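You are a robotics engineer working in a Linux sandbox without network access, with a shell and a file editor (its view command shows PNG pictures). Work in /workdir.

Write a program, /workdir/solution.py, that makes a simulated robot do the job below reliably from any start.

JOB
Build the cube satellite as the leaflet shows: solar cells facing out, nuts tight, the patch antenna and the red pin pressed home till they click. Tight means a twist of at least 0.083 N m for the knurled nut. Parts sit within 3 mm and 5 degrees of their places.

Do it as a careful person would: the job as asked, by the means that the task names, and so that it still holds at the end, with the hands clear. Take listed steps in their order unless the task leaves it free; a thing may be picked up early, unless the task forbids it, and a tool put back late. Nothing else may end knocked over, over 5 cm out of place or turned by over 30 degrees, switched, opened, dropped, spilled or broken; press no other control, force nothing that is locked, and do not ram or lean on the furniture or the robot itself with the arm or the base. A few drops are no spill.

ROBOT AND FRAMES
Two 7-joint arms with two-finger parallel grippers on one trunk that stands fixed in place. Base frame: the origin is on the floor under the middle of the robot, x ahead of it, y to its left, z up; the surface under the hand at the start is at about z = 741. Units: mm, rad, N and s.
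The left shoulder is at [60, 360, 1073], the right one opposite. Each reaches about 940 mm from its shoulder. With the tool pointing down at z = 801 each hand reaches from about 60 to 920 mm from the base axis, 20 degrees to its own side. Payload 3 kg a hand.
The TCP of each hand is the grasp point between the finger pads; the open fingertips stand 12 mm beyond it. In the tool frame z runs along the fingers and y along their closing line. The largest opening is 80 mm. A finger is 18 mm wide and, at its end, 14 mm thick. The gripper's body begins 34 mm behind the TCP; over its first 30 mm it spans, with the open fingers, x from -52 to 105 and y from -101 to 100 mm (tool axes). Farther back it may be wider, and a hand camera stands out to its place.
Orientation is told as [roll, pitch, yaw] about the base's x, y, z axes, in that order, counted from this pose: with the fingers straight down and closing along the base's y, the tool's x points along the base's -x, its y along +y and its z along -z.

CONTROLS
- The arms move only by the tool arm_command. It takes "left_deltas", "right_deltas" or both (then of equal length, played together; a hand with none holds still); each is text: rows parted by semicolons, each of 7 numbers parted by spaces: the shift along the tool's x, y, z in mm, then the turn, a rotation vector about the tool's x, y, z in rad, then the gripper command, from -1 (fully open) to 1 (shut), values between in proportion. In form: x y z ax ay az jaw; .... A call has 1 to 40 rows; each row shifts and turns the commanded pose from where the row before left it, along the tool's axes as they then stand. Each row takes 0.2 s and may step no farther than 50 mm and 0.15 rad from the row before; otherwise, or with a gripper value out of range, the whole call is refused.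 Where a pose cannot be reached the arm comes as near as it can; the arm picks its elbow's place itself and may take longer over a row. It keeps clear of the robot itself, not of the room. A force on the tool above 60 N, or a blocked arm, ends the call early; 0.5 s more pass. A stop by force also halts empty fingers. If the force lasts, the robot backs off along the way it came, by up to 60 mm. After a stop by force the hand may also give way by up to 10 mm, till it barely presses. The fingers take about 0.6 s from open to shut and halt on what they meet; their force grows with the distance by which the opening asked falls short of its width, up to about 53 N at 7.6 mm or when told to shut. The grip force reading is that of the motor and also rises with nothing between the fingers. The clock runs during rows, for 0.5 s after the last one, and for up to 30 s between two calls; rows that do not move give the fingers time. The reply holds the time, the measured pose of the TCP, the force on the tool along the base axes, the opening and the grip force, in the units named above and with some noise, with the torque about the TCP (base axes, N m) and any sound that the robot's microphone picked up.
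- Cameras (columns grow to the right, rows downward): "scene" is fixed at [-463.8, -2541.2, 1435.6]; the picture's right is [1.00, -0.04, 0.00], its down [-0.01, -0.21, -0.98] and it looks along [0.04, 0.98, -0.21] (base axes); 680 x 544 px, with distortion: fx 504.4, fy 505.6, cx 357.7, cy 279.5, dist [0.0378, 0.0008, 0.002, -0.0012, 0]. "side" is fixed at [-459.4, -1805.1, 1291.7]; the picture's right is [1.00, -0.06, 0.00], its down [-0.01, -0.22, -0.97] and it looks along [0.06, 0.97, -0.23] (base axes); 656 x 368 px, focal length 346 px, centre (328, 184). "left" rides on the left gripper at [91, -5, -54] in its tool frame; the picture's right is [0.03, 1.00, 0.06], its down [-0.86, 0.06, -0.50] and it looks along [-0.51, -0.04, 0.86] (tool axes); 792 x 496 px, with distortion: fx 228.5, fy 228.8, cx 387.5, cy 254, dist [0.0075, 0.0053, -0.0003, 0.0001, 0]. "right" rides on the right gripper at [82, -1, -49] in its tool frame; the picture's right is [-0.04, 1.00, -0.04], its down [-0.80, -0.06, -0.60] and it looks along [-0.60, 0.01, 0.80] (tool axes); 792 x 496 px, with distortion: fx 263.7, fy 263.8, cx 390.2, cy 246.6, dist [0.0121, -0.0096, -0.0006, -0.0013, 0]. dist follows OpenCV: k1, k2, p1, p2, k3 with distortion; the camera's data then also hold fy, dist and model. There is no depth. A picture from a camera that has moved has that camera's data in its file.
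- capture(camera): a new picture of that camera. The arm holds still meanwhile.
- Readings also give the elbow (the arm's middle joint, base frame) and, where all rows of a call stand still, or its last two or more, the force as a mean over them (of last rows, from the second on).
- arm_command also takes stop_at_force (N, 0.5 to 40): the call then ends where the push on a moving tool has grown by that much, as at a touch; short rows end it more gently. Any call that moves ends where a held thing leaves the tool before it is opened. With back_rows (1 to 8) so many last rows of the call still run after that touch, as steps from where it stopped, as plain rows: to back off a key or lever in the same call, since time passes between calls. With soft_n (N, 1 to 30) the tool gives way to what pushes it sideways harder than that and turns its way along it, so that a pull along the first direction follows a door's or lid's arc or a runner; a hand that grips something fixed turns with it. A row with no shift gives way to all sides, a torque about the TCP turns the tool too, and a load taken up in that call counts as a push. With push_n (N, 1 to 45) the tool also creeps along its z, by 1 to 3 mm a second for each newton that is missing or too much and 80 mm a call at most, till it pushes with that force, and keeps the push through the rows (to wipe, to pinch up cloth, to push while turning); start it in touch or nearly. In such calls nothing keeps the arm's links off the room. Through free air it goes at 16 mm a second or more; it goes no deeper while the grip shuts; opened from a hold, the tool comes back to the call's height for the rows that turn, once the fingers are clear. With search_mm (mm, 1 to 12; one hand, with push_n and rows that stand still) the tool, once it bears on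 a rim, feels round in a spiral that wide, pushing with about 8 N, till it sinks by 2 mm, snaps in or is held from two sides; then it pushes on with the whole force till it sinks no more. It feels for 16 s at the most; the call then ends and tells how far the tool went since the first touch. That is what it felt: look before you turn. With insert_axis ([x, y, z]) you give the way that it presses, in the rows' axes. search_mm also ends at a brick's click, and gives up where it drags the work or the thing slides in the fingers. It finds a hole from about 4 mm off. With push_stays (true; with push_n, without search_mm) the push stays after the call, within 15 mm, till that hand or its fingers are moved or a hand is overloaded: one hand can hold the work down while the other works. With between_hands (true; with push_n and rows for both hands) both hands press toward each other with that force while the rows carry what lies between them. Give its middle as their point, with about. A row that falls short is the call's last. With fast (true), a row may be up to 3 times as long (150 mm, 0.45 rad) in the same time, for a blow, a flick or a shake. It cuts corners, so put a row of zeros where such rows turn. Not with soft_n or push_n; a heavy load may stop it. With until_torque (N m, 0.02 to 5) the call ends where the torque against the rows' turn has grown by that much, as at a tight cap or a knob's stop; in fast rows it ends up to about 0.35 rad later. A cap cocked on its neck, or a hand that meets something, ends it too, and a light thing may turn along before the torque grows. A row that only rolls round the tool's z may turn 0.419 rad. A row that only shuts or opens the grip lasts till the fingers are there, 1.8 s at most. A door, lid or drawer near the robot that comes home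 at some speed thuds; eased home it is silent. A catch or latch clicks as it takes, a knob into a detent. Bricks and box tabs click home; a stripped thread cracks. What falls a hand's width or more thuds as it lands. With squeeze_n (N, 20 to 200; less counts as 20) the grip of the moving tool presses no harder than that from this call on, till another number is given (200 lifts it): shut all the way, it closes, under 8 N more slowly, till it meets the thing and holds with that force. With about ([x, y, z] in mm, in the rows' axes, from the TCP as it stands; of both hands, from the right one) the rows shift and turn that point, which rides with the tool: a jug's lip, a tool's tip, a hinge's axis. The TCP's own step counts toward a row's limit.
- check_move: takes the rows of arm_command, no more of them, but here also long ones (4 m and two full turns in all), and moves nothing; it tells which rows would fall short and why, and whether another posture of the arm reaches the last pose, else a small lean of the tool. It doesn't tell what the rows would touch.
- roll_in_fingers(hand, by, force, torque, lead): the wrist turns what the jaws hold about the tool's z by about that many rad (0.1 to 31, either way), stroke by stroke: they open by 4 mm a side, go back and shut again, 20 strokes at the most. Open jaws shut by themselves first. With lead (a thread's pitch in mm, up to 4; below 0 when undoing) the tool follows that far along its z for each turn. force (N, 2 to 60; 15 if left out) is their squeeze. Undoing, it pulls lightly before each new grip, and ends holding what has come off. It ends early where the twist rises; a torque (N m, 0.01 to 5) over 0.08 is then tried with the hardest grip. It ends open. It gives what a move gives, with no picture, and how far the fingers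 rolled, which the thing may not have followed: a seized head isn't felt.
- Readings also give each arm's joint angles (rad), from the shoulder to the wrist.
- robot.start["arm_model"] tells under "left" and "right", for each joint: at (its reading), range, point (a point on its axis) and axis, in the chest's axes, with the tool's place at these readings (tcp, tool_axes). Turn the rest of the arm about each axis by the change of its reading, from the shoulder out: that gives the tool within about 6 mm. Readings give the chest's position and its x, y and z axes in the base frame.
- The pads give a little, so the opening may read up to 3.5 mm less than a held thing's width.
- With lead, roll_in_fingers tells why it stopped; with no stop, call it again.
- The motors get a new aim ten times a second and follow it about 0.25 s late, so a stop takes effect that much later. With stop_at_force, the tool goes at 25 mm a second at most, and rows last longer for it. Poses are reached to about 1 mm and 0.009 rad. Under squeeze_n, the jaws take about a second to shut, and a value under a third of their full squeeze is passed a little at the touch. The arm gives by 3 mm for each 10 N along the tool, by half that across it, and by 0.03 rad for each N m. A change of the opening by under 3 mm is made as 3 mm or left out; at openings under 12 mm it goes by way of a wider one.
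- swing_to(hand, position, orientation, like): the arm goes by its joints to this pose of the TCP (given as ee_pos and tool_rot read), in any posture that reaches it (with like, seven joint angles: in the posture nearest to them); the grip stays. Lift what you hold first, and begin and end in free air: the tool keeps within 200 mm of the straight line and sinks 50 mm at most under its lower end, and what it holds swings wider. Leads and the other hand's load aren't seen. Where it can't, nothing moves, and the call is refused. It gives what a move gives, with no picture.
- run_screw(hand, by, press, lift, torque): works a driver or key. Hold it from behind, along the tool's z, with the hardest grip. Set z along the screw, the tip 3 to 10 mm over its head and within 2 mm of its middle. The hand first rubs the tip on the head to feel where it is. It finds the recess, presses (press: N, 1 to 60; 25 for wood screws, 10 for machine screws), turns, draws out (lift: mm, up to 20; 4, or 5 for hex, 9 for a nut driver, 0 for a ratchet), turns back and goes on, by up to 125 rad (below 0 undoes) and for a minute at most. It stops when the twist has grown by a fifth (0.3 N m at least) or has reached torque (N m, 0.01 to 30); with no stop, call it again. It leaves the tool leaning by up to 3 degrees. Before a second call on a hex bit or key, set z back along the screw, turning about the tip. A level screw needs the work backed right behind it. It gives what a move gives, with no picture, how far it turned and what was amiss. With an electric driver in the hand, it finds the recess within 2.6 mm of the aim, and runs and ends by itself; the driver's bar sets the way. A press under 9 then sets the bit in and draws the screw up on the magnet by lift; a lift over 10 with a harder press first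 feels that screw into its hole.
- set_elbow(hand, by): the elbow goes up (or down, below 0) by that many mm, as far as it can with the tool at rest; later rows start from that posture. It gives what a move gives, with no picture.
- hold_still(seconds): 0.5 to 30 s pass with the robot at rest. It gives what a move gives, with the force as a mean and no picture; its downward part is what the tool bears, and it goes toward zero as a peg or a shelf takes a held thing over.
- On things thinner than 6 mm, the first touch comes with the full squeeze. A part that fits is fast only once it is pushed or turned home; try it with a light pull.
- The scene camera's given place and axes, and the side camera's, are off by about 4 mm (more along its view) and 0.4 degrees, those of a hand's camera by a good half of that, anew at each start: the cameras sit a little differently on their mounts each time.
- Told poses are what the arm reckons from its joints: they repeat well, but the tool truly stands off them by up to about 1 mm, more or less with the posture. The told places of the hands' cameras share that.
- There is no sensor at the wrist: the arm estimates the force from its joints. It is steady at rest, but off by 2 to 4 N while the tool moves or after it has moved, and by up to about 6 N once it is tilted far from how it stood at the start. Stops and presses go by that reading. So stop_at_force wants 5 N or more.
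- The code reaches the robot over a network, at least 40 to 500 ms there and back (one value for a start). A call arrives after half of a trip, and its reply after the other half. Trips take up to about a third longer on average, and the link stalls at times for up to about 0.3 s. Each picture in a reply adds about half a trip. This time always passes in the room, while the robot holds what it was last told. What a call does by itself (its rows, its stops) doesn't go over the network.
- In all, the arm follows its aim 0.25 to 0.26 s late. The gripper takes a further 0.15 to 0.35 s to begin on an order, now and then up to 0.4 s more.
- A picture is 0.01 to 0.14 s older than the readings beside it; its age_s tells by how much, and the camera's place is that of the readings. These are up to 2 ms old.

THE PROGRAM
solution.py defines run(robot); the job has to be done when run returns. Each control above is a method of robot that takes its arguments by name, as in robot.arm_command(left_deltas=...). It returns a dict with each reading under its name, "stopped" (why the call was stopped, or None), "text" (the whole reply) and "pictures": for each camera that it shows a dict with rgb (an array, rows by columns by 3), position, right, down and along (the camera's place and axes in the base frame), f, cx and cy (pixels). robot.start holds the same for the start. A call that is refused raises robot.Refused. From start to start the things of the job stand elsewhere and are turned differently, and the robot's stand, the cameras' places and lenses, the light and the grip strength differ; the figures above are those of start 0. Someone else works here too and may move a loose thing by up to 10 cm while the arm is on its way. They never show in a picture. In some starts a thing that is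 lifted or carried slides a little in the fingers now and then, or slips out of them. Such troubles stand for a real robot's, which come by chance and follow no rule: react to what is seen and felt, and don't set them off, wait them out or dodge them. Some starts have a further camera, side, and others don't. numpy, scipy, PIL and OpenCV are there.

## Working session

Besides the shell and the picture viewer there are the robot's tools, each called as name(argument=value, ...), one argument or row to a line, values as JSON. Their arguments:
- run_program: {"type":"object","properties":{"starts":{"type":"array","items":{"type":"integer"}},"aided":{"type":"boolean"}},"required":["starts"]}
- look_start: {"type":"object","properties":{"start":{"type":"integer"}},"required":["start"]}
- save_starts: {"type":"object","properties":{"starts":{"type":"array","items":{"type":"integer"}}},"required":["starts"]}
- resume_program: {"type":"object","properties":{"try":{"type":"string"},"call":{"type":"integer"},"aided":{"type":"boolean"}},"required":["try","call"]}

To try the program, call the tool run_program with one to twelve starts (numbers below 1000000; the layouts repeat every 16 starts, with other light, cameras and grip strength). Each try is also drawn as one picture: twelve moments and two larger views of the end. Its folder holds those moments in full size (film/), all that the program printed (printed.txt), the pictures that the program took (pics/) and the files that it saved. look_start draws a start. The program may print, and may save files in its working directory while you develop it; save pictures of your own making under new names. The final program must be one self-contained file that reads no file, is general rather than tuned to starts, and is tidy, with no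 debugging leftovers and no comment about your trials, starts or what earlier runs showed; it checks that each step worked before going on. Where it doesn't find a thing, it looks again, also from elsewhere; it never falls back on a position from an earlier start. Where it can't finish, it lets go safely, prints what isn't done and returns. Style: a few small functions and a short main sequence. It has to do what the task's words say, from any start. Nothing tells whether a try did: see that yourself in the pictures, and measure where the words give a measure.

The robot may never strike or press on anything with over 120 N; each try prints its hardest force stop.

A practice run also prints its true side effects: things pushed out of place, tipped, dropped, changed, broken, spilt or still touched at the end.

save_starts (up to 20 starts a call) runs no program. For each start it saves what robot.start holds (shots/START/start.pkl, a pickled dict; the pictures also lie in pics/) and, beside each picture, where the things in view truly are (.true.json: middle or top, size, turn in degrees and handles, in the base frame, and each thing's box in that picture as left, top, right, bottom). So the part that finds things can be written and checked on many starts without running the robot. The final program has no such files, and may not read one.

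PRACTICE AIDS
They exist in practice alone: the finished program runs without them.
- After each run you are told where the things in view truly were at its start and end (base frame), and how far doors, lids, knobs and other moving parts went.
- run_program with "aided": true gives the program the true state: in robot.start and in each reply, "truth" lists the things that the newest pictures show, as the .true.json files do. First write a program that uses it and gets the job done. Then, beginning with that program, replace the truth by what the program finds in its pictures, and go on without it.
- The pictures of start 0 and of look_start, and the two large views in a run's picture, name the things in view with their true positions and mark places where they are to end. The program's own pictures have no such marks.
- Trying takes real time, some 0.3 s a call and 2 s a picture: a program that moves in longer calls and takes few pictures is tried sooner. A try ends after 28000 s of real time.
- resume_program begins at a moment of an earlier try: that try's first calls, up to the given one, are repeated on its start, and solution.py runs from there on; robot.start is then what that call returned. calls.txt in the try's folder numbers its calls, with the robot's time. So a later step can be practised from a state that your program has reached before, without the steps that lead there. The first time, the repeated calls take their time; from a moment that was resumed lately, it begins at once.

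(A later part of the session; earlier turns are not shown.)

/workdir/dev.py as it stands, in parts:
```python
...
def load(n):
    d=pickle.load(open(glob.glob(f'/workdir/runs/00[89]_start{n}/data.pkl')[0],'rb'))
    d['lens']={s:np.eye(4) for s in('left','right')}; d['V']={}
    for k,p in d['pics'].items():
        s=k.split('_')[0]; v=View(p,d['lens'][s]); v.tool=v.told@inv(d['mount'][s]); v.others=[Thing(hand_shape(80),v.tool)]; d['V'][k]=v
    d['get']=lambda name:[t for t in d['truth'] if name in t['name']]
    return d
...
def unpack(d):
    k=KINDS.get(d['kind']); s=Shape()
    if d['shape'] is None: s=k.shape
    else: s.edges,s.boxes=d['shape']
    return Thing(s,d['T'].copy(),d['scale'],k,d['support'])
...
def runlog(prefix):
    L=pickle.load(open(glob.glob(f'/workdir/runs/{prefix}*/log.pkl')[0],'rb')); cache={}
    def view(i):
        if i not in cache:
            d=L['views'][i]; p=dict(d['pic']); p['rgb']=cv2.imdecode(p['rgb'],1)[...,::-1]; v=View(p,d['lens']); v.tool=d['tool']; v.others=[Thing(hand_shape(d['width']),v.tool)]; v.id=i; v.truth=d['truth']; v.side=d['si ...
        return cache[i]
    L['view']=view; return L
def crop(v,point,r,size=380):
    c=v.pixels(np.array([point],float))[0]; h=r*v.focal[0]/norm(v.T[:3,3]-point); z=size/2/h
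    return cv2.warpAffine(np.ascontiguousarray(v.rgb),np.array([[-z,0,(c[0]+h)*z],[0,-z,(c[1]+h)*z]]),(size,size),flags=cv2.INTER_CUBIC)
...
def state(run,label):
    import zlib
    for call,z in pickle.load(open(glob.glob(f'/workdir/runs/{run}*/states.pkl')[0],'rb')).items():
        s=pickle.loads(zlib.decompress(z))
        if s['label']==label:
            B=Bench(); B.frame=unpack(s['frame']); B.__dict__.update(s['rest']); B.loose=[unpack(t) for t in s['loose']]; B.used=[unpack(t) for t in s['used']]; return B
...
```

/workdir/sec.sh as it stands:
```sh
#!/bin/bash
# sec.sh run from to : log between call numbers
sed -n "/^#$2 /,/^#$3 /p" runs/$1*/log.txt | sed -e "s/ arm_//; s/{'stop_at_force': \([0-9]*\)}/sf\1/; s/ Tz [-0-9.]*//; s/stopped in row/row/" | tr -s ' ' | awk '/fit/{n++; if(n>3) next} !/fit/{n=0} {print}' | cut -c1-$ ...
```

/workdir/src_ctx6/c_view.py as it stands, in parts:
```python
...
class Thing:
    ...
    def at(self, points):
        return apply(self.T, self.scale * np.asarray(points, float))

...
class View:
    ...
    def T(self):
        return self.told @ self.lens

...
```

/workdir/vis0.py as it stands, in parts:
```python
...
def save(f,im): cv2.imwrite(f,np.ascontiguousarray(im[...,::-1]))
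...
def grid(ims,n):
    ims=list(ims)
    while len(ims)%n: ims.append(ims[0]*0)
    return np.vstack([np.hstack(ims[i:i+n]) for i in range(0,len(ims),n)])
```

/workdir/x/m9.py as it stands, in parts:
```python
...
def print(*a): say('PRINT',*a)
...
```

```bash
cd /workdir && for r in 42 48; do echo == $r; grep -B 14 -A 10 "did not get to its goal" runs/029_start$r/log.txt | grep -v " view \|  fit" | sed -e "s/ arm_//; s/{'stop_at_force': \([0-9]*\)}/sf\1/; s/ Tz [-0-9.]*//" | tr -s ' ' | cut -c1-330 | head -24; done
```

```text
== 42
=== STATE step3 call 128 t 303.5 281.3 real 959
#129 l [ 419.5 479.4 1080.2] F [0.9 1.2 0.1] w 80.0 0.1 
#130 r [ 833.8 -349.9 803.8] F [-0.1 1. 0.4] w 35.7 0.0 
#132 r [ 833.9 -349.8 782.7] F [-1.8 1.5 0.7] w 13.9 0.0 
#133 r sf10 [ 833.8 -349.1 757.9] F [-0.5 0.7 1. ] w 13.9 0.1 
#134 r {'squeeze_n': 200} [ 833.9 -349.1 758. ] F [-0.5 0.5 1.3] w 5.2 39.8 
#135 r [691.1 -1.2 914.8] F [-0.5 0.3 0.5] w 5.2 39.9 right hand out of reach, approached as far as the arm can: row 20 (row 20: joint 1 at its end (1 is at the shoulder); short by 13.0 mm and 0.07 rad)
#136 r [691.2 -1.2 914.9] F [-0.5 0.6 0.2] w 5.2 40.4 right hand out of reach, approached as far as the arm can: row 1 (row 1: joint 1 at its end (1 is at the shoulder); short by 22.0 mm and 0.105 rad)
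#137 r [690.6 -0.1 915. ] F [-1.1 1.1 0.2] w 5.2 39.9 right hand out of reach, approached as far as the arm can: row 1 (row 1: joint 1 at its end (1 is at the shoulder); short by 22.0 mm and 0.105 rad)
#138 r [690.3 0.9 914.3] F [-0.8 -0.3 -0.6] w 5.2 40.5 right hand out of reach, approached as far as the arm can: row 1 (row 1: joint 1 at its end (1 is at the shoulder); short by 22.0 mm and 0.105 rad)
#139 r [689.8 0.9 914.1] F [-0.6 0.4 0. ] w 5.2 40.1 right hand out of reach, approached as far as the arm can: row 1 (row 1: joint 1 at its end (1 is at the shoulder); short by 22.0 mm and 0.105 rad)
PRINT Looking again, as the arm did not get to its goal
#140 r [690.8 -0.5 935.8] F [-0.7 0.2 -0.5] w 5.2 39.9 right hand out of reach, approached as far as the arm can: row 1 (row 1: joint 1 at its end (1 is at the shoulder); short by 21.0 mm and 0.0 rad)
#141 l [717.8 380.1 994.6] F [1.3 2.7 0.3] w 80.0 0.0 
#143 r [691.4 -2.6 949.9] F [-1.4 0.8 -1.1] w 5.2 40.1 right hand out of reach, approached as far as the arm can: row 1 (row 1: joint 1 at its end (1 is at the shoulder); short by 17.0 mm and 0.0 rad)
#144 l [ 715. 123.3 1012.4] F [ 1.5 12.6 1.4] w 80.0 0.1 left hand out of reach, approached as far as the arm can: row 7 (row 7: the arm would meet the other arm; short by 20.0 mm and 0.0 rad)
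#145 l [ 714.9 123.8 1012.6] F [ 1.1 12.6 1. ] w 80.0 0.1 left hand out of reach, approached as far as the arm can: row 1 (row 1: the arm would meet the other arm; short by 24.0 mm and 0.017 rad)
#146 l [ 715. 123.9 1012.9] F [ 1.2 12.6 1. ] w 80.0 0.1 left hand out of reach, approached as far as the arm can: row 1 (row 1: the arm would meet the other arm; short by 24.0 mm and 0.017 rad)
#147 l [ 715. 123.9 1012.9] F [ 1.1 12.7 1. ] w 80.0 0.1 left hand out of reach, approached as far as the arm can: row 1 (row 1: the arm would meet the other arm; short by 24.0 mm and 0.017 rad)
#148 l [ 715. 123.8 1012.9] F [ 1.1 12.6 1. ] w 80.0 0.1 left hand out of reach, approached as far as the arm can: row 1 (row 1: the arm would meet the other arm; short by 24.0 mm and 0.017 rad)
^^
--
 left = self.persist(self.put_in, step)
 File "solution.py", line 1248, in persist
== 48
#247 r [ 811.9 -171.8 913.5] F [ 1.2 0.7 -1.8] w 31.7 0.1 right hand out of reach, approached as far as the arm can: row 12 (row 12: joint 1, 7 at its end (1 is at the shoulder); short by 1.0 mm and 0.07 rad)
#248 r [ 811.6 -171.3 912.5] F [ 1.4 1.2 -1.9] w 31.7 0.1 right hand out of reach, approached as far as the arm can: row 1 (row 1: joint 1, 7 at its end (1 is at the shoulder); short by 15.0 mm and 0.105 rad)
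#249 r [ 811.9 -172.5 911.4] F [ 1. 1.1 -2.6] w 31.7 0.1 right hand out of reach, approached as far as the arm can: row 1 (row 1: joint 1, 7 at its end (1 is at the shoulder); short by 14.0 mm and 0.105 rad)
#250 r [ 811.9 -173.1 910.6] F [ 1.5 0.7 -2.1] w 31.7 0.0 right hand out of reach, approached as far as the arm can: row 1 (row 1: joint 1, 7 at its end (1 is at the shoulder); short by 14.0 mm and 0.105 rad)
#251 r [ 811.3 -174.2 909.6] F [ 0.3 2.2 -2.6] w 31.7 0.1 right hand out of reach, approached as far as the arm can: row 1 (row 1: joint 1, 7 at its end (1 is at the shoulder); short by 13.0 mm and 0.105 rad)
PRINT Looking again, as the arm did not get to its goal
#252 r [ 420.4 -481.1 1079.6] F [0.2 1.3 1.1] w 31.7 0.0 
#253 l [731.7 396.3 998.2] F [ 0.2 -0.3 0.6] w 80.0 0.1 
#255 l [ 723.3 118.8 1016.1] F [1.1 1. 0.4] w 80.0 0.0 
#257 l [ 419.8 481.4 1079.2] F [-0.4 1.3 -1.1] w 80.0 0.1 
#258 r [ 704.4 -294.8 993.3] F [ 2.6 1.2 -0.5] w 31.7 0.0 
#260 r [ 691.2 -93. 1009.9] F [-1.1 -0.6 -0.4] w 31.7 0.0 right hand out of reach, approached as far as the arm can: row 6 (row 6: joint 1 at its end (1 is at the shoulder); short by 32.0 mm and 0.0 rad)
#261 r [ 691.2 -92.1 1010. ] F [-0.8 -1.1 -1.1] w 31.7 0.2 right hand out of reach, approached as far as the arm can: row 1 (row 1: joint 1 at its end (1 is at the shoulder); short by 35.0 mm and 0.0 rad)
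--
 left = self.persist(self.put_in, step)
 File "solution.py", line 1248, in persist
 self.look_around(aside)
 ~~~~~~~~~~~~~~~~^^^^^^^
 File "solution.py", line 1237, in look_around
 ~~~~~~~~~~~~~^^^^^^^^^^^^
 File "solution.py", line 1201, in overview
 self.travel(arm, arm.within_reach(arm.facing(np.array([725, y * arm.sign + aside, 741]), distance, lean=0.33)))
 ~~~~~~~~~~~^^^^^^^^^^^^^^^^^^^^^^^^^^^^^^^^^^^^^^^^^^^^^^^^^^^^^^^^^^^^^^^^^^^^^^^^^^^^^^^^^^^^^^^^^^^^^^^^^^^^
 File "solution.py", line 1196, in travel
```

```bash
cd /workdir && for r in 39 41; do echo == $r; grep -B 16 -A 4 "did not get to its goal" runs/029_start$r/log.txt | grep -v " view \|  fit" | sed -e "s/ arm_//; s/{'stop_at_force': \([0-9]*\)}/sf\1/; s/ Tz [-0-9.]*//" | tr -s ' ' | cut -c1-330 | head -20; done; ls runs/029_start42; tail -5 runs/029_start42/calls.txt | cut -c1-300
```

```text
== 39
#311 r [622.2 -3. 900.3] F [ 1.5 -1.9 0.1] w 13.7 52.5 right hand out of reach, approached as far as the arm can: row 1 (row 1: the arm would meet the other arm; short by 11.0 mm and 0.07 rad)
#312 r [622.2 -3. 900.3] F [ 1.4 -1.9 0. ] w 13.7 52.5 right hand out of reach, approached as far as the arm can: row 1 (row 1: the arm would meet the other arm; short by 10.0 mm and 0.07 rad)
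#313 r [622.2 -3. 900.3] F [ 1.6 -2.1 0. ] w 13.7 52.8 right hand out of reach, approached as far as the arm can: row 1 (row 1: the arm would meet the other arm; short by 10.0 mm and 0.07 rad)
#314 r [622.2 -3. 900.4] F [ 1.6 -2.1 0. ] w 13.7 53.2 right hand out of reach, approached as far as the arm can: row 1 (row 1: the arm would meet the other arm; short by 10.0 mm and 0.07 rad)
PRINT Looking again, as the arm did not get to its goal
#315 r [ 420.8 -479.6 1081.7] F [ 1.8 -0.9 0.3] w 13.7 53.1 
#316 l [684.3 409.5 980.8] F [-0.6 1. -0.5] w 80.0 0.0 
#318 l [ 679.3 130.2 1000.6] F [ 0.2 0.4 -0.4] w 80.0 0.0 
== 41
^^
 File "solution.py", line 1455, in mount
 left = self.persist(self.put_in, step)
 File "solution.py", line 1248, in persist
 self.look_around(aside)
 ~~~~~~~~~~~~~~~~^^^^^^^
 File "solution.py", line 1237, in look_around
 ~~~~~~~~~~~~~^^^^^^^^^^^^
 File "solution.py", line 1201, in overview
 self.travel(arm, arm.within_reach(arm.facing(np.array([725, y * arm.sign + aside, 741]), distance, lean=0.33)))
 ~~~~~~~~~~~^^^^^^^^^^^^^^^^^^^^^^^^^^^^^^^^^^^^^^^^^^^^^^^^^^^^^^^^^^^^^^^^^^^^^^^^^^^^^^^^^^^^^^^^^^^^^^^^^^^^
 File "solution.py", line 1196, in travel
 arm.settle(goal)
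 ~~~~~~~~~~^^^^^^
 File "solution.py", line 622, in settle
 raise Trouble("the arm did not get to its goal")
<run_path>.Trouble: the arm did not get to its goal

calls.txt
film
film.png
log.pkl
log.txt
pics
printed.txt
solution.py
states.pkl
144 333.2 s arm_command
145 334.0 s arm_command
146 334.8 s arm_command
147 335.5 s arm_command
148 336.2 s arm_command
```

```bash
cd /workdir && export OMP_NUM_THREADS=1 && python3 -c "
import pickle,numpy as np
np.set_printoptions(suppress=True,precision=3,linewidth=200)
s=pickle.load(open('shots/0/start.pkl','rb'))
print([k for k in s])
for side in ('left','right'):
    m=s['arm_model'][side]
    for k,v in m.items(): print(side,k,np.array(v).round(3).tolist())
print(s['text'][-1500:])
"; grep -c "joint 1" runs/02[5-9]*/log.txt; grep -h -o "row [0-9]*: [a-z][^;(]*" runs/029*/log.txt | sed 's/row [0-9]*: //' | sort | uniq -c
```

```text
['stopped', 'text', 'time_s', 'left_ee_pos', 'left_tool_rot', 'left_wrist_force', 'left_ft_torque', 'left_gripper_width', 'left_finger_force', 'left_joint angles', 'left_elbow', 'right_ee_pos', 'right_tool_rot', 'right_wrist_force', 'right_ft_torque', 'right_gripper_width', 'right_finger_force', 'right_joint angles', 'right_elbow', 'chest position', 'chest axes', 'pictures', 'arm_model']
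left at [0.324, -0.104, 0.083, 2.229, 0.01, 1.017, 0.401]
left range [[-2.862, 2.862], [-1.728, 1.728], [-2.862, 2.862], [0.105, 3.037], [-2.862, 2.862], [-0.576, 3.124], [-3.648, 2.077]]
left point [[60.0, 360.0, 0.0], [60.0, 360.0, 0.0], [28.9, 370.5, 314.3], [104.2, 337.9, 322.8], [444.4, 192.6, 190.8], [444.4, 192.6, 190.8], [525.4, 158.2, 83.8]]
left axis [[0.0, 0.0, -1.0], [0.319, 0.948, 0.0], [0.098, -0.033, -0.995], [0.396, 0.918, 0.009], [-0.783, 0.332, 0.526], [0.391, 0.92, -0.0], [0.0, 0.0, 1.0]]
runs/025_start32/log.txt:0
runs/025_start33/log.txt:0
runs/025_start34/log.txt:0
runs/025_start35/log.txt:0
runs/026_start32/log.txt:5
runs/026_start33/log.txt:0
runs/026_start34/log.txt:0
runs/026_start35/log.txt:0
runs/027_start33/log.txt:0
runs/027_start34/log.txt:0
runs/027_start35/log.txt:0
runs/027_start36/log.txt:0
runs/028_start35/log.txt:0
runs/029_start37/log.txt:0
runs/029_start38/log.txt:0
runs/029_start39/log.txt:0
runs/029_start40/log.txt:0
runs/029_start41/log.txt:7
runs/029_start42/log.txt:7
runs/029_start43/log.txt:0
runs/029_start44/log.txt:0
runs/029_start45/log.txt:0
runs/029_start46/log.txt:0
runs/029_start47/log.txt:0
runs/029_start48/log.txt:10
     19 joint 1 at its end 
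      5 joint 1, 7 at its end 
     10 the arm would meet the other armTraceback (most recent call last):
  File "<string>", line 8, in <module>
    for k,v in m.items(): print(side,k,np.array(v).round(3).tolist())
                                       ~~~~~~~~~~~~~~~~~^^^
numpy._core._exceptions._UFuncOutputCastingError: Cannot cast ufunc 'multiply' output from dtype('float64') to dtype('bool') with casting rule 'same_kind'
```

```bash
cd /workdir && ./sec.sh 029_start39 296 311 260 | grep -v " fit "; echo; grep -n "STATE step15" runs/029_start41/log.txt;  sed -n '/STATE step15/,$p' runs/029_start41/log.txt | grep -v "  fit" | sed -e "s/ arm_//; s/{'stop_at_force': \([0-9]*\)}/sf\1/; s/ Tz [-0-9.]*//" | tr -s ' ' | cut -c1-250 | grep -v view | head -50
```

```text
#296 r [613.9 -64.9 889.8] F [ 2. -0.8 1.1] w 13.3 53.6 
#297 r sf12 [614. -64.7 872.7] F [ 0.4 -1.8 6.5] w 13.3 52.5 
#298 r [614. -64.6 872.6] F [ 1.1 -0.7 2.1] w 23.4 0.0 
#299 r [614.6 -65.5 920.8] F [ 0.7 -1.3 1.3] w 23.4 0.1 
#300 r [614.6 -65.5 920.7] F [ 0.9 -1.1 1.3] w 80.0 0.0 
 true satellite frame [648.0, -40.0, 799.0] 79.0 0 [738.0, 859.0]
 true knurled nut [695.0, -298.0, 751.0] -40.0 0 [743.0, 759.0]
 true knurled nut [614.0, -65.0, 858.0] 72.0 0 [850.0, 866.0]
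 true knurled nut [689.0, -364.0, 751.0] 106.0 0 [743.0, 759.0]
=== STATE step12 call 300 t 714.7 723.4 real 1101
#301 r [ 678.4 -394.7 809. ] F [ 1.9 -1.8 0.3] w 44.9 0.1 
#302 view 71 right
#303 r [ 678.9 -395.2 790.2] F [ 2. -1.7 2.8] w 23.0 0.0 
#304 r sf10 [ 678.7 -395.5 764.5] F [ 1. -1.8 2.1] w 23.0 0.1 
#305 r {'squeeze_n': 200} [ 678.8 -395.5 764.5] F [ 1.1 -1.8 2.1] w 13.7 53.1 
#306 r [622.1 -3.1 900.3] F [ 0.2 -2.8 1.5] w 13.7 52.9 
#307 view 72 right
#308 l [470.4 78.5 969.2] F [0.7 2.2 0.3] w 80.0 0.1 
#309 view 73 left
#310 l [469.9 77.6 996.6] F [-0.3 1.8 1.3] w 80.0 0.0 left hand out of reach, approached as far as the arm can: row 1 (row 1: the arm would meet the other arm; short by 4.0 mm and 0.0 rad)
#311 r [622.2 -3. 900.3] F [ 1.5 -1.9 0.1] w 13.7 52.5 right hand out of reach, approached as far as the arm can: row 1 (row 1: the arm would meet the other arm; short by 11.0 mm and 0.07 rad)

801:=== STATE step15 call 324 t 736.7 798.3 real 1175
=== STATE step15 call 324 t 736.7 798.3 real 1175
#325 r [ 420.2 -479.9 1080.4] F [-1.2 -1.3 0.3] w 79.7 0.2 
#326 l [806. 16.5 793.1] F [-2.2 2.3 0.4] w 44.0 0.0 
#328 l [807.2 16.3 776.4] F [-1.6 2.1 1.9] w 21.9 0.0 
#329 l sf10 [807. 16. 751.5] F [-1. 0.7 1.6] w 21.9 0.1 
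#330 l {'squeeze_n': 200} [807. 16.1 751.5] F [-0.8 0.4 2.1] w 12.2 60.6 
#331 l [772.3 81.2 771.4] F [-0.8 -0.5 0. ] w 12.2 60.6 
#332 l sf12 [772.7 81.3 751.6] F [-1.2 0.5 0.4] w 12.2 61.3 
#333 l [772.7 81.4 751.5] F [-1.7 0. 0.5] w 22.1 0.0 
#334 l [772.9 80.9 801.7] F [-1.8 0.4 0.1] w 22.1 0.0 
#335 l [772.9 80.8 801.6] F [-1.8 0.2 0.1] w 79.9 0.0 
#337 l [769. 81.9 796.6] F [-0.6 2.3 -0.5] w 44.0 0.0 
#339 l [768.8 82.4 776.9] F [ 0.8 -0.7 0.4] w 21.9 0.1 
#340 l sf10 [768.6 82.4 752.1] F [0.3 0.9 3.9] w 21.9 0.0 
#341 l {'squeeze_n': 200} [768.6 82.4 752.2] F [0.4 0.8 4.1] w 12.4 60.9 
#342 l [620.3 -27. 908.1] F [-0.7 2.3 2.8] w 12.4 60.9 
#344 r [ 608.9 -255.9 1016.8] F [ 1.3 -0.9 1.9] w 79.7 0.0 
#346 r [ 420.4 -479.4 1081. ] F [-0.1 0.4 0.3] w 79.7 0.0 
#347 l [619.4 -28.1 897.3] F [-2.6 1.9 4.1] w 12.4 60.4 
#348 l sf12 [619.1 -28.4 888.5] F [0. 2.4 4.1] w 12.4 61.1 stopped in row 2 (left hand): FORCE
#349 l [619.7 -28.3 908.7] F [-0.4 3.1 2.9] w 12.4 60.7 
#351 r [ 608.8 -256.9 1016.6] F [-1.1 -1.4 2.9] w 79.7 0.0 
#353 r [ 420. -480.5 1079.5] F [-2.3 1.3 0.3] w 79.7 0.2 
#354 l [619.6 -29.5 896.4] F [-1.5 2.2 3.9] w 12.4 60.8 
#355 l sf12 [619.2 -30. 889.1] F [-0.6 2.6 1.5] w 12.4 60.7 stopped in row 2 (left hand): FORCE
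#356 l [619.3 -29.7 908. ] F [-1.7 0.6 2.8] w 12.4 61.1 
#358 l [617.5 -30.6 896.5] F [0. 1.2 2.3] w 12.4 61.1 
#359 l sf12 [617. -30.6 888. ] F [-1.4 2. 2.2] w 12.4 60.9 stopped in row 2 (left hand): FORCE
#360 l [618.4 -30.3 908.4] F [0. 1.7 0.9] w 12.4 60.9 
#362 l [619.2 -28.9 897.6] F [-0.6 2.8 3.7] w 12.4 60.7 
#363 l sf12 [619.1 -28.8 889.1] F [-0.9 3.1 2.2] w 12.4 61.0 stopped in row 2 (left hand): FORCE
#364 l [618.5 -29.1 908. ] F [-1.7 0.6 2.8] w 12.4 60.7 
#366 l [618.1 -28.1 896.1] F [-1.1 1. 2.1] w 12.4 60.8 
#367 l sf12 [618.2 -28.1 889. ] F [-0.9 2.3 3.9] w 12.4 60.7 stopped in row 1 (left hand): FORCE
#368 l [618.4 -29.4 908.1] F [-1.6 1.5 2.7] w 12.4 61.3 
#370 l [619.4 -30.1 896.6] F [-1.4 2.2 2.3] w 12.4 60.5 
#371 l sf12 [619.4 -30.3 889. ] F [-1.1 2.4 3.2] w 12.4 60.9 stopped in row 2 (left hand): FORCE
#372 l [619. -29.3 908. ] F [-1. 1.3 2.2] w 12.4 61.3 
PRINT Looking again, as the red pin does not go in
#373 l [677.7 403.8 988.6] F [-1.6 -0.5 -1.2] w 12.4 61.3 
#375 l [ 671. 124.4 1005.5] F [-1.4 0.2 -4.1] w 12.4 60.5 
#377 l [ 420.3 479.9 1079.8] F [-1.6 -0.2 -0.2] w 12.4 60.7 
#378 r [ 731.6 -328.1 994.4] F [-0.9 -0.3 2.3] w 79.7 0.0 
#380 r [ 710.8 -124.7 1009.2] F [-1.1 -2.4 1.1] w 79.7 0.2 right hand out of reach, approached as far as the arm can: row 5 (row 5: joint 1 at its end (1 is at the shoulder); short by 20.0 mm and 0.0 rad)
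#381 r [ 710.9 -123.4 1009.4] F [-2. -2.6 0.3] w 79.7 0.1 right hand out of reach, approached as far as the arm can: row 1 (row 1: joint 1 at its end (1 is at the shoulder); short by 31.0 mm and 0.0 rad)
#382 r [ 710.7 -122.3 1009.6] F [-0.8 -2. 0.4] w 79.7 0.1 right hand out of reach, approached as far as the arm can: row 1 (row 1: joint 1 at its end (1 is at the shoulder); short by 30.0 mm and 0.0 rad)
#383 r [ 709.8 -121.7 1009.5] F [-1.5 -2.8 -0.1] w 79.7 0.1 right hand out of reach, approached as far as the arm can: row 1 (row 1: joint 1 at its end (1 is at the shoulder); short by 30.0 mm and 0.0 rad)
#384 r [ 709.5 -120.2 1009.4] F [-0.7 -3.1 0.8] w 79.7 0.1 right hand out of reach, approached as far as the arm can: row 1 (row 1: joint 1 at its end (1 is at the shoulder); short by 30.0 mm and 0.0 rad)
^^
 File "solution.py", line 1455, in mount
```

```bash
cd /workdir && for r in 44 45 40 38; do echo == $r; sed -n '/STATE step15/,/STATE step16/p' runs/029_start$r/log.txt | sed -e "s/ arm_//; s/{'stop_at_force': \([0-9]*\)}/sf\1/; s/ Tz [-0-9.]*//" | tr -s ' ' | grep -v "best_slid\|#[0-9]* view\|File\|^ *~\|^ *self\|^ *raise" | cut -c1-200 | tail -24; done
```

```text
== 44
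 fit 446 follow frame [87] sup 0.15 at [631.39 101.15 737.49] 112.2 moved [ 0.14 -0.12 -0.03] [ 0. -0. 0.14]
#378 l [ 439.7 170.6 1006.8] F [-2.6 1.6 0. ] w 80.0 0.1 stops so far: 1, the hardest at 60 N
#380 l [ 419.4 480.6 1079.9] F [-1.5 -0.1 0.7] w 80.0 0.1 stops so far: 1, the hardest at 60 N
 fit 447 watch frame [88] sup 0.64 at [632. 101.55 737.58] 91.8 moved [-0. 0. -0.] [-0. -0. -0.]
 fit 448 firm red pin [87, 88] sup 0.48 at [670.25 108.22 897.6 ] -9.2 moved [ 0. 0.33 -0.23] [ 0.04 0.02 -0.05]
#381 r [663.5 95.1 898.3] F [0.1 3.1 0. ] w 12.5 33.5 stops so far: 1, the hardest at 60 N
#382 r sf12 [663.9 95.1 883.5] F [-0.8 3.2 9.1] w 12.5 34.4 stops so far: 1, the hardest at 60 N
#383 r [663.7 95.1 884.6] F [-2. 2.2 0.8] w 22.4 0.0 stops so far: 1, the hardest at 60 N
#384 r [663.5 95.1 929.1] F [-1.7 1.1 -0.3] w 22.4 0.1 stops so far: 1, the hardest at 60 N
#385 r [663.5 95. 929.1] F [-1.8 1.2 -0.4] w 80.0 0.0 stops so far: 1, the hardest at 60 N
#386 r [670.3 108.2 952.7] F [-0.5 0.4 1.5] w 0.0 26.9 stops so far: 1, the hardest at 60 N
#387 r [670.7 109.3 952.5] F [-0.1 0.4 0.5] w 0.0 26.2 stops so far: 1, the hardest at 60 N
#388 r sf8 [671.1 109.3 907.2] F [0.7 0.2 1.8] w 0.0 26.5 stops so far: 1, the hardest at 60 N | stopped in row 2 (right hand): FORCE
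#389 r {'push_n': 15} [672.2 109.2 906.6] F [ 0.1 -2. 16.1] w 0.0 26.6 stops so far: 1, the hardest at 60 N
#390 r {'push_n': 30} [673.5 110. 906.6] F [-1. -3.1 29. ] w 0.0 26.3 stops so far: 1, the hardest at 60 N
#391 r {'push_n': 45} [675. 111.5 905.8] F [-1. -2.1 43.3] w 0.0 26.7 stops so far: 1, the hardest at 60 N
#392 r [671.2 108.6 921.8] F [ 1.1 -0.3 1.4] w 0.0 26.7 stops so far: 1, the hardest at 60 N
#393 r [670.5 108.8 953.7] F [ 1.7 0.8 -0.3] w 0.0 26.4 stops so far: 1, the hardest at 60 N
#394 r [670.4 109. 953.1] F [1.6 1.4 1.1] w 79.4 0.0 stops so far: 1, the hardest at 60 N
Traceback (most recent call last):
<run_path>.Trouble: the red pin did not click

== 45
 fit 504 follow frame [83] sup 0.14 at [689.76 -10.64 732.54] -26.5 moved [ 8.85 5.12 -0.06] [-0. 0. -3.24]
#365 l [ 634.1 182.4 1009.1] F [-2.1 0.7 1. ] w 80.1 0.0 
#367 l [ 420.2 480. 1079.9] F [-1.6 0.8 0.6] w 80.1 0.0 
 fit 505 watch frame [84] sup 0.61 at [679.5 -11.57 732.6 ] -43.4 moved [0. 0. 0.] [ 0. -0. -0.]
 fit 506 firm red pin [83, 84] sup 0.43 at [651.15 -32.68 890.08] 140.6 moved [-0.15 -0.04 -0.17] [ 0.08 0.02 -0.09]
#368 r [665.2 -46. 888.6] F [1.3 1.4 1.8] w 12.0 47.7 
#369 r sf12 [665.5 -45.3 875.1] F [-0.2 0.9 11.8] w 12.0 47.7 
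#370 r [665.5 -45.4 875.1] F [1.7 3.1 1.8] w 22.2 0.1 
#371 r [665.3 -45. 920.2] F [2. 2.6 1.5] w 22.2 0.0 
#372 r [665. -44.7 920.4] F [-1.5 4.1 0.5] w 79.5 0.1 
#373 r [651.1 -32.2 944.9] F [ 0.7 -0.8 0.7] w 0.0 37.0 
#374 r [651.2 -32.1 944.9] F [ 0.6 -0.8 0.6] w 0.0 37.1 
#375 r sf8 [650.3 -32.4 897.1] F [-0.1 0.1 0.5] w 0.0 37.3 stopped in row 2 (right hand): FORCE
#376 r {'push_n': 15} [651.5 -30.7 892.3] F [-3.2 -2.8 13.8] w 0.0 37.2 
#377 r {'push_n': 30} [651.9 -30. 891.3] F [-6.3 -4. 29.9] w 0.0 36.9 
#378 r {'push_n': 45} [651.8 -29.9 891. ] F [-12.3 -6. 44.4] w 0.0 36.9 
#379 r [650.4 -31.9 913.8] F [ 1.1 0.2 -0.7] w 0.0 37.3 
#380 r [651. -32.1 945.4] F [0.8 1.9 0.3] w 0.0 36.7 
#381 r [650.9 -32.1 945.6] F [0.7 1.8 0.2] w 79.2 0.2 
Traceback (most recent call last):
<run_path>.Trouble: the red pin did not click

== 40
#397 r [647.4 61.3 911.3] F [-0.6 -0.2 1.8] w 12.4 38.4 
 fit 454 firm red pin [92] sup 0.49 at [655.71 75.33 899.49] 106.2 moved [-0.64 0.39 -0.45] [-0.06 -0. 0.06]
 fit 455 follow frame [92] sup 0.56 at [616.62 70.32 739.49] 88.7 moved [ 0.27 0.07 -0.07] [ 0. -0. -0.19]
 fit 456 follow frame [92] sup 0.57 at [616.59 70.35 739.46] 88.7 moved [ 0.3 0.1 -0.09] [ 0. -0. -0.2]
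#399 l [412.7 138.8 975.5] F [1.4 1.4 0.3] w 80.0 0.1 
#401 l [ 419.6 480.1 1079.7] F [ 1.3 -0.4 0. ] w 80.0 0.1 
 fit 457 watch frame [93] sup 0.63 at [616.59 70.35 739.46] 88.7 moved [-0. 0. -0.] [-0. 0. 0.]
 fit 458 firm red pin [92, 93] sup 0.61 at [655.6 75.02 899.33] 115.7 moved [-0.48 0.46 -0.13] [ 0.02 0. -0.03]
#402 r [647.5 62.9 899.2] F [ 0.1 -1.8 0.5] w 12.2 38.5 
#403 r sf12 [647.3 62.5 881.4] F [ 0.1 -1. 2.6] w 12.2 38.4 
#404 r [647. 62.3 880.9] F [-1.3 -1.7 2.4] w 22.3 0.1 
#405 r [646.7 62.5 931.3] F [-0.9 -1. 0.9] w 22.3 0.1 
#406 r [646.9 62.3 931.1] F [-0.8 -1.1 0.8] w 79.6 0.0 
#407 r [655.2 74.9 954.5] F [-0.4 -1.7 0.1] w 0.0 26.9 
#408 r [655.3 74.8 954.6] F [-0.5 -1.6 0.2] w 0.0 27.3 
#409 r sf8 [656.4 75.8 900.8] F [-0.1 -0.3 1.7] w 0.0 27.1 stopped in row 2 (right hand): FORCE
#410 r {'push_n': 15} [657.1 74.8 899.7] F [-0.5 -2.7 15.5] w 0.0 27.1 
#411 r {'push_n': 30} [657.6 74.5 896.1] F [-5.6 -7.6 30.3] w 0.0 27.4 heard: snap
#412 r [656.2 75.1 932.4] F [-0.5 0.2 -0.2] w 0.0 27.2 
#413 r [654.7 75.6 955.1] F [-0.2 -1.3 -0.2] w 0.0 27.0 
#414 r [656.3 75.2 954.9] F [-1.1 0.4 0. ] w 0.0 27.2 
#415 r [656.3 75.3 954.4] F [-1.1 0. 0.3] w 79.8 0.1 
 true satellite frame [616.0, 71.0, 803.0] 89.0 0 [740.0, 866.0]
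=== STATE step16 call 415 t 1043.7 1071.1 real 1702
== 38
 fit 603 follow frame [104] sup 0.26 at [678.11 19.5 749.75] -108.1 moved [-0.18 0.07 -0.04] [0. 0. 0.48]
 fit 604 follow frame [104] sup 0.44 at [677.83 19.18 749.76] -103.8 moved [ 0.2 -0.1 -0.03] [-0. -0. -0.22]
 fit 605 follow frame [104] sup 0.26 at [678.04 19.43 749.75] -99.1 moved [-0.08 0.05 -0.04] [ 0. -0. -0.59]
 fit 606 follow frame [104] sup 0.16 at [677.54 19.98 749.73] -93.0 moved [-0.6 -0.48 -0.05] [ 0. -0. 0.51]
 fit 607 follow frame [104] sup 0.13 at [676.96 13.7 749.78] -89.7 moved [ 5.63 -1.16 -0.01] [ 0. 0. -1.18]
 fit 608 follow frame [104] sup 0.14 at [680.12 8.71 749.74] -86.3 moved [10.82 0.93 -0.05] [-0. 0. -2.81]
#431 l [ 563.3 183.5 1020.3] F [ 0.8 -0.5 -0.7] w 79.9 0.1 
#433 l [ 419.8 479.9 1080.8] F [ 0.2 -1.2 -0.8] w 79.9 0.1 
 fit 609 watch frame [105] sup 0.71 at [677.83 19.18 749.76] -103.8 moved [-0. 0. -0.] [ 0. -0. 0.]
 fit 610 firm red pin [104, 105] sup 0.64 at [650.1 31.84 901.92] -0.5 moved [-0.13 0.07 -0.21] [ 0.05 -0.01 -0.06]
#434 r [638.1 20. 899.1] F [-0.4 1.3 -1.4] w 11.5 38.4 
#435 r sf12 [638.2 20.5 881.5] F [1.5 2.4 5.3] w 11.5 39.3 
#436 r [638. 21. 881.9] F [1. 3.9 0.8] w 21.5 0.1 
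#437 r [637.8 20.6 929.4] F [ 0.7 1.5 -2. ] w 21.5 0.1 
#438 r [637.8 20.6 929.4] F [ 0.4 1.5 -1.9] w 79.9 0.0 
#439 r [650.6 31.7 956.3] F [ 0.3 1. -1.4] w 0.0 30.6 
#440 r [650.6 31.7 956.5] F [ 0.2 1. -1.3] w 0.0 30.3 
#441 r sf8 [650. 32.9 900.9] F [ 0.8 1. -0.7] w 0.0 30.4 stopped in row 3 (right hand): FORCE
#442 r {'push_n': 15} [650.7 33. 896.7] F [-2.2 -0.8 14.9] w 0.0 30.1 heard: snap
#443 r [650.1 32.8 944.2] F [ 1.3 0.8 -1.5] w 0.0 30.0 
#444 r [649.2 32.2 956.7] F [ 0.9 2. -1.2] w 0.0 30.0 
#445 r [649.2 32.1 956.5] F [ 0.9 1.9 -1. ] w 79.9 0.1 
 true satellite frame [678.0, 20.0, 809.0] -104.0 0 [750.0, 868.0]
=== STATE step16 call 445 t 1016.1 1039.4 real 1947
```

```bash
cd /workdir && sed -n '/^#341 /,/^#356 /p' runs/029_start41/log.txt | tr -s ' ' | grep "fit\|view" | awk '/best_slid/{ if($0 ~ /sup/){split($0,a,"sup "); s=substr(a[2],1,4); if(s>best){best=s; line=$0}}; next} {if(line) print line; line=""; best=0; print}' | cut -c1-200
```

```text
#343 view 76 left
 fit 390 firm red pin [76] sup 0.54 at [635.27 -20.26 895.92] -35.4 moved [-0.08 0.42 -0.05] [-0.07 0.01 0.07]
 fit 391 follow frame [76] sup 0.51 at [626.98 -59.22 735.81] 176.8 moved [-0.02 0.31 -0.05] [ 0. -0. 0.09]
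 fit 392 follow frame [76] sup 0.50 at [627.13 -59.37 735.67] 176.7 moved [-0.18 0.45 -0.18] [0. 0. 0.05]
 fit 393 follow frame [76] sup 0.20 at [627.34 -58.75 735.83] 156.8 moved [-0.27 -0.29 -0.02] [-0. 0. 0.18]
 fit 394 follow frame [76] sup 0.24 at [627.2 -59.4 735.82] 161.6 moved [-0.36 0.39 -0.04] [ 0. -0. -0.08]
 fit 395 follow frame [76] sup 0.19 at [626.42 -59.15 735.82] 166.6 moved [ 0.49 0.37 -0.03] [ 0. -0. -0.11]
 fit 396 follow frame [76] sup 0.23 at [626.48 -59.14 735.81] 171.9 moved [ 0.46 0.3 -0.05] [0. 0. 0.19]
 fit 397 follow frame [76] sup 0.51 at [627.05 -59.31 735.74] 176.7 moved [-0.1 0.4 -0.11] [0. 0. 0.05]
 fit 398 follow frame [76] sup 0.26 at [627.56 -59.37 735.92] -178.5 moved [-0.57 0.47 0.06] [-0. -0. -0.19]
 fit 399 follow frame [76] sup 0.24 at [628.75 -61.4 735.98] -174.1 moved [-1.47 2.68 0.12] [ 0. -0. -0.78]
 fit 400 follow frame [76] sup 0.21 at [626.61 -59.08 735.87] -168.3 moved [0.4 0.09 0.01] [-0. -0. -0.]
 fit 401 follow frame [76] sup 0.18 at [629.99 -57.59 735.94] -163.6 moved [-3.27 -0.4 0.08] [ 0. -0. -0.26]
#345 view 77 right
 fit 402 watch frame [77] sup 0.58 at [626.98 -59.22 735.81] 176.8 moved [0. 0. 0.] [0. 0. 0.]
 fit 403 firm red pin [76, 77] sup 0.54 at [635.27 -20.26 895.92] -35.4 moved [-0.08 0.42 -0.05] [-0.07 0.01 0.07]
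 fit 404 best_slid red pin [76, 77] sup 0.63 at [636.83 -19.24 896.46] 24.3 moved [ 0.66 0.19 -1.03] [-0.06 -0.46 0.05]
#350 view 78 left
 fit 416 firm red pin [78] sup 0.57 at [635.69 -20.08 896.08] 47.2 moved [-0.22 -0.26 -0.26] [ 0.11 0. -0.11]
 fit 417 follow frame [78] sup 0.54 at [627.12 -59.57 735.69] 176.7 moved [-0.16 0.35 -0.12] [-0. -0. -0.02]
 fit 418 follow frame [78] sup 0.54 at [627.29 -59.68 735.52] 176.7 moved [-0.34 0.45 -0.29] [ 0. 0. -0.02]
 fit 419 follow frame [78] sup 0.19 at [627.22 -59.37 735.84] 156.9 moved [-0.28 0.04 0.04] [ 0. -0. 0.17]
 fit 420 follow frame [78] sup 0.22 at [627.33 -59.94 735.78] 161.6 moved [-0.56 0.57 -0.03] [-0. -0. -0.11]
 fit 421 follow frame [78] sup 0.21 at [627.12 -59.73 735.78] 166.5 moved [-0.25 0.46 -0.03] [ 0. 0. -0.28]
 fit 422 follow frame [78] sup 0.25 at [626.85 -59.91 735.81] 171.3 moved [ 0.03 0.71 -0. ] [ 0. 0. -0.42]
 fit 423 follow frame [78] sup 0.56 at [627.18 -59.63 735.63] 176.7 moved [-0.22 0.4 -0.17] [ 0. 0. -0.05]
 fit 424 follow frame [78] sup 0.28 at [627.99 -60.25 735.91] -178.8 moved [-0.98 1.06 0.1 ] [-0. -0. -0.58]
 fit 425 follow frame [78] sup 0.25 at [627.51 -59.92 735.83] -173.4 moved [-0.44 0.76 0.02] [-0. -0. -0.17]
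 fit 426 follow frame [78] sup 0.23 at [627.3 -59.78 735.74] -168.5 moved [-0.2 0.61 -0.07] [ 0. -0. -0.25]
 fit 427 follow frame [78] sup 0.22 at [627.16 -59.8 735.78] -163.4 moved [-0.01 0.61 -0.03] [-0. 0. -0.11]
#352 view 79 right
 fit 428 watch frame [79] sup 0.60 at [627.18 -59.63 735.63] 176.7 moved [-0. -0. 0.] [ 0. 0. -0.]
 fit 429 firm red pin [78, 79] sup 0.57 at [635.69 -20.08 896.08] 47.2 moved [-0.22 -0.26 -0.26] [ 0.11 0. -0.11]
```

```bash
cd /workdir && export OMP_NUM_THREADS=1 && cat > w9.py <<'E'
from dev import *
# side views of the pin before insertion
ims=[]
for run,fi in(('029_start41',403),('029_start44',448),('029_start45',506),('029_start40',458)):
    L=runlog(run); f=L['fits'][fi]; t=unpack(f['thing'])
    for vi in f['views']:
        v=L['view'](vi); ims.append(crop(v,t.at([10,0,7]),50,380))
save('v/t.png',grid(ims[0::2]+ims[1::2],4))
E
python3 w9.py
```

```text
(no output)
```

View /workdir/v/t.png

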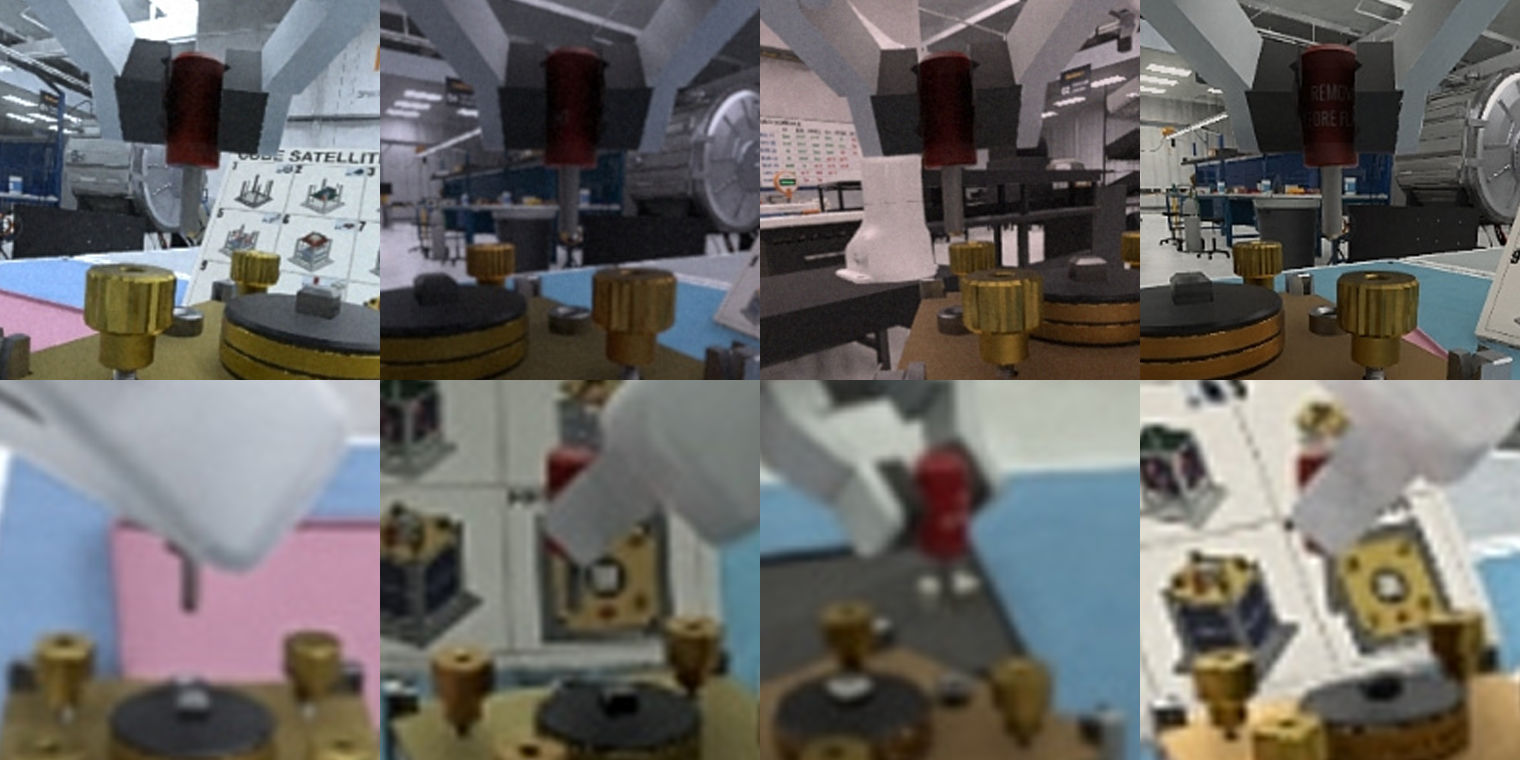

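```bash
cd /workdir && export OMP_NUM_THREADS=1 && cat > w9.py <<'E'
from dev import *
for run,fi in(('029_start41',403),('029_start44',448),('029_start45',506),('029_start40',458),('029_start38',610)):
    L=runlog(run); f=L['fits'][fi]; t=unpack(f['thing']); B=state(run,'step15')
    v=L['view'](f['views'][0])
    print(run,'scale',B.scale,'pin mid',t.at([0,0,7]),'axis',t.T[:3,0],'socket',B.frame.at([0,-36,119.5]),'tool z',v.tool[:3,2])
    for vi in f['views']:
      for q in L['view'](vi).truth or []:
        if 'pin' in q['name'] or 'deck' in q['name'] or 'frame' in q['name']: print('   ',q['name'],q['centre'],q['yaw'],q['tilt'],q['foot_top_z'])
E
python3 w9.py; grep -B8 -A3 -m1 "stops so far" runs/029_start44/log.txt | cut -c1-260; tail -30 runs/029_start45/printed.txt | cut -c1-200
```

```text
029_start41 scale 0.990286196337471 pin mid [629.065 -23.346 895.908] axis [ 0.003 -0.002 -1.   ] socket [629.055 -23.32  854.197] tool z [ 0.634  0.315 -0.706]
    satellite frame [627.0, -59.0, 799.0] 177.0 0 [735.0, 862.0]
    antenna deck [627.0, -59.0, 843.0] 177.0 0 [818.0, 867.0]
    satellite frame [627.0, -59.0, 799.0] 177.0 0 [735.0, 862.0]
    antenna deck [627.0, -59.0, 843.0] 177.0 0 [818.0, 867.0]
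029_start44 scale 0.9895192923204637 pin mid [667.016 102.091 897.59 ] axis [ 0.002 -0.    -1.   ] socket [666.927 102.232 855.765] tool z [ 0.329  0.627 -0.706]
    satellite frame [632.0, 101.0, 800.0] 92.0 0 [737.0, 864.0]
    antenna deck [632.0, 101.0, 844.0] 92.0 0 [820.0, 869.0]
    satellite frame [632.0, 101.0, 800.0] 92.0 0 [737.0, 864.0]
    antenna deck [632.0, 101.0, 844.0] 92.0 0 [820.0, 869.0]
029_start45 scale 0.9686711073971737 pin mid [656.088 -37.32  890.043] axis [-0.004  0.003 -1.   ] socket [656.794 -37.522 848.254] tool z [-0.515  0.479 -0.711]
    satellite frame [680.0, -12.0, 794.0] -43.0 0 [732.0, 856.0]
    antenna deck [680.0, -11.0, 838.0] -43.0 0 [814.0, 861.0]
    satellite frame [680.0, -12.0, 794.0] -43.0 0 [732.0, 856.0]
    antenna deck [680.0, -11.0, 838.0] -43.0 0 [814.0, 861.0]
029_start40 scale 0.9888108892068483 pin mid [652.03   69.092 899.31 ] axis [-0.003  0.006 -1.   ] socket [652.275  69.348 857.721] tool z [ 0.367  0.608 -0.704]
    satellite frame [616.0, 71.0, 803.0] 89.0 0 [740.0, 866.0]
    antenna deck [616.0, 71.0, 847.0] 89.0 0 [823.0, 871.0]
    satellite frame [616.0, 71.0, 803.0] 89.0 0 [740.0, 866.0]
    antenna deck [616.0, 71.0, 847.0] 89.0 0 [823.0, 871.0]
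029_start38 scale 0.9286062725096186 pin mid [645.625  27.119 901.857] axis [ 0.014 -0.    -1.   ] socket [646.3    27.493 860.976] tool z [ 0.495  0.513 -0.701]
    satellite frame [679.0, 20.0, 809.0] -104.0 0 [750.0, 868.0]
    antenna deck [679.0, 20.0, 850.0] -104.0 0 [827.0, 873.0]
    satellite frame [679.0, 20.0, 809.0] -104.0 0 [750.0, 868.0]
    antenna deck [679.0, 20.0, 850.0] -104.0 0 [827.0, 873.0]
   fit 263 best_slid solar panel [63, 64] sup 0.38 at [641.27  55.65 869.8 ] 3.3 moved [-0.3   0.67  1.93] [-0.21 -0.56 -0.09]
#254 r arm_  [633.4  54.6 957.7] F [0.  1.4 1.2] Tz -0.01 w 0.8 33.9 
#255 r arm_ {'stop_at_force': 12} [634.4  54.8 854. ] F [1.8 0.8 1.9] Tz -0.19 w 0.8 33.7 stopped in row 4 (right hand): FORCE
#256 r arm_  [634.4  54.8 853.9] F [1.8 1.1 1.1] Tz -0.2 w 12.7 0.1 
#257 r arm_  [634.6  54.  903.6] F [0.3 0.4 1.8] Tz 0.1 w 12.7 0.0 
#258 r arm_  [634.6  54.1 903.5] F [0.3 0.4 1.7] Tz 0.1 w 80.0 0.1 
#259 r arm_  [634.3  54.3 918.3] F [ 1.5 -0.2  2.2] Tz -0.13 w 0.0 26.1 
#260 r arm_  [634.4  54.4 918.3] F [ 1.4 -0.1  2.2] Tz -0.14 w 0.0 26.0 
#261 r arm_ {'stop_at_force': 8} [633.8  55.5 859.8] F [-0.7  2.7  1.8] Tz 0.03 w 10.1 0.2 stops so far: 1, the hardest at 60 N | stopped in row 3 (right hand): the force on the tool passed its limit at 60 N (the readings are from after the stop); the commande
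#262 r arm_  [634.2  55.3 917.9] F [0.4 1.  0.1] Tz -0.11 w 0.0 0.1 stops so far: 1, the hardest at 60 N
#263 r arm_  [634.2  55.4 918. ] F [ 0.6  1.1 -0.1] Tz -0.11 w 80.0 0.1 stops so far: 1, the hardest at 60 N
   true satellite frame [631.0, 101.0, 800.0] 94.0 0 [737.0, 864.0]
me[-3:],'frame'); keep(b,'step%d'%i)
    ~~~~~~~^^^^^^
  File "solution.py", line 1463, in mount
    raise Trouble(f"the {step.kind.name} did not click")
<run_path>.Trouble: the red pin did not click
```

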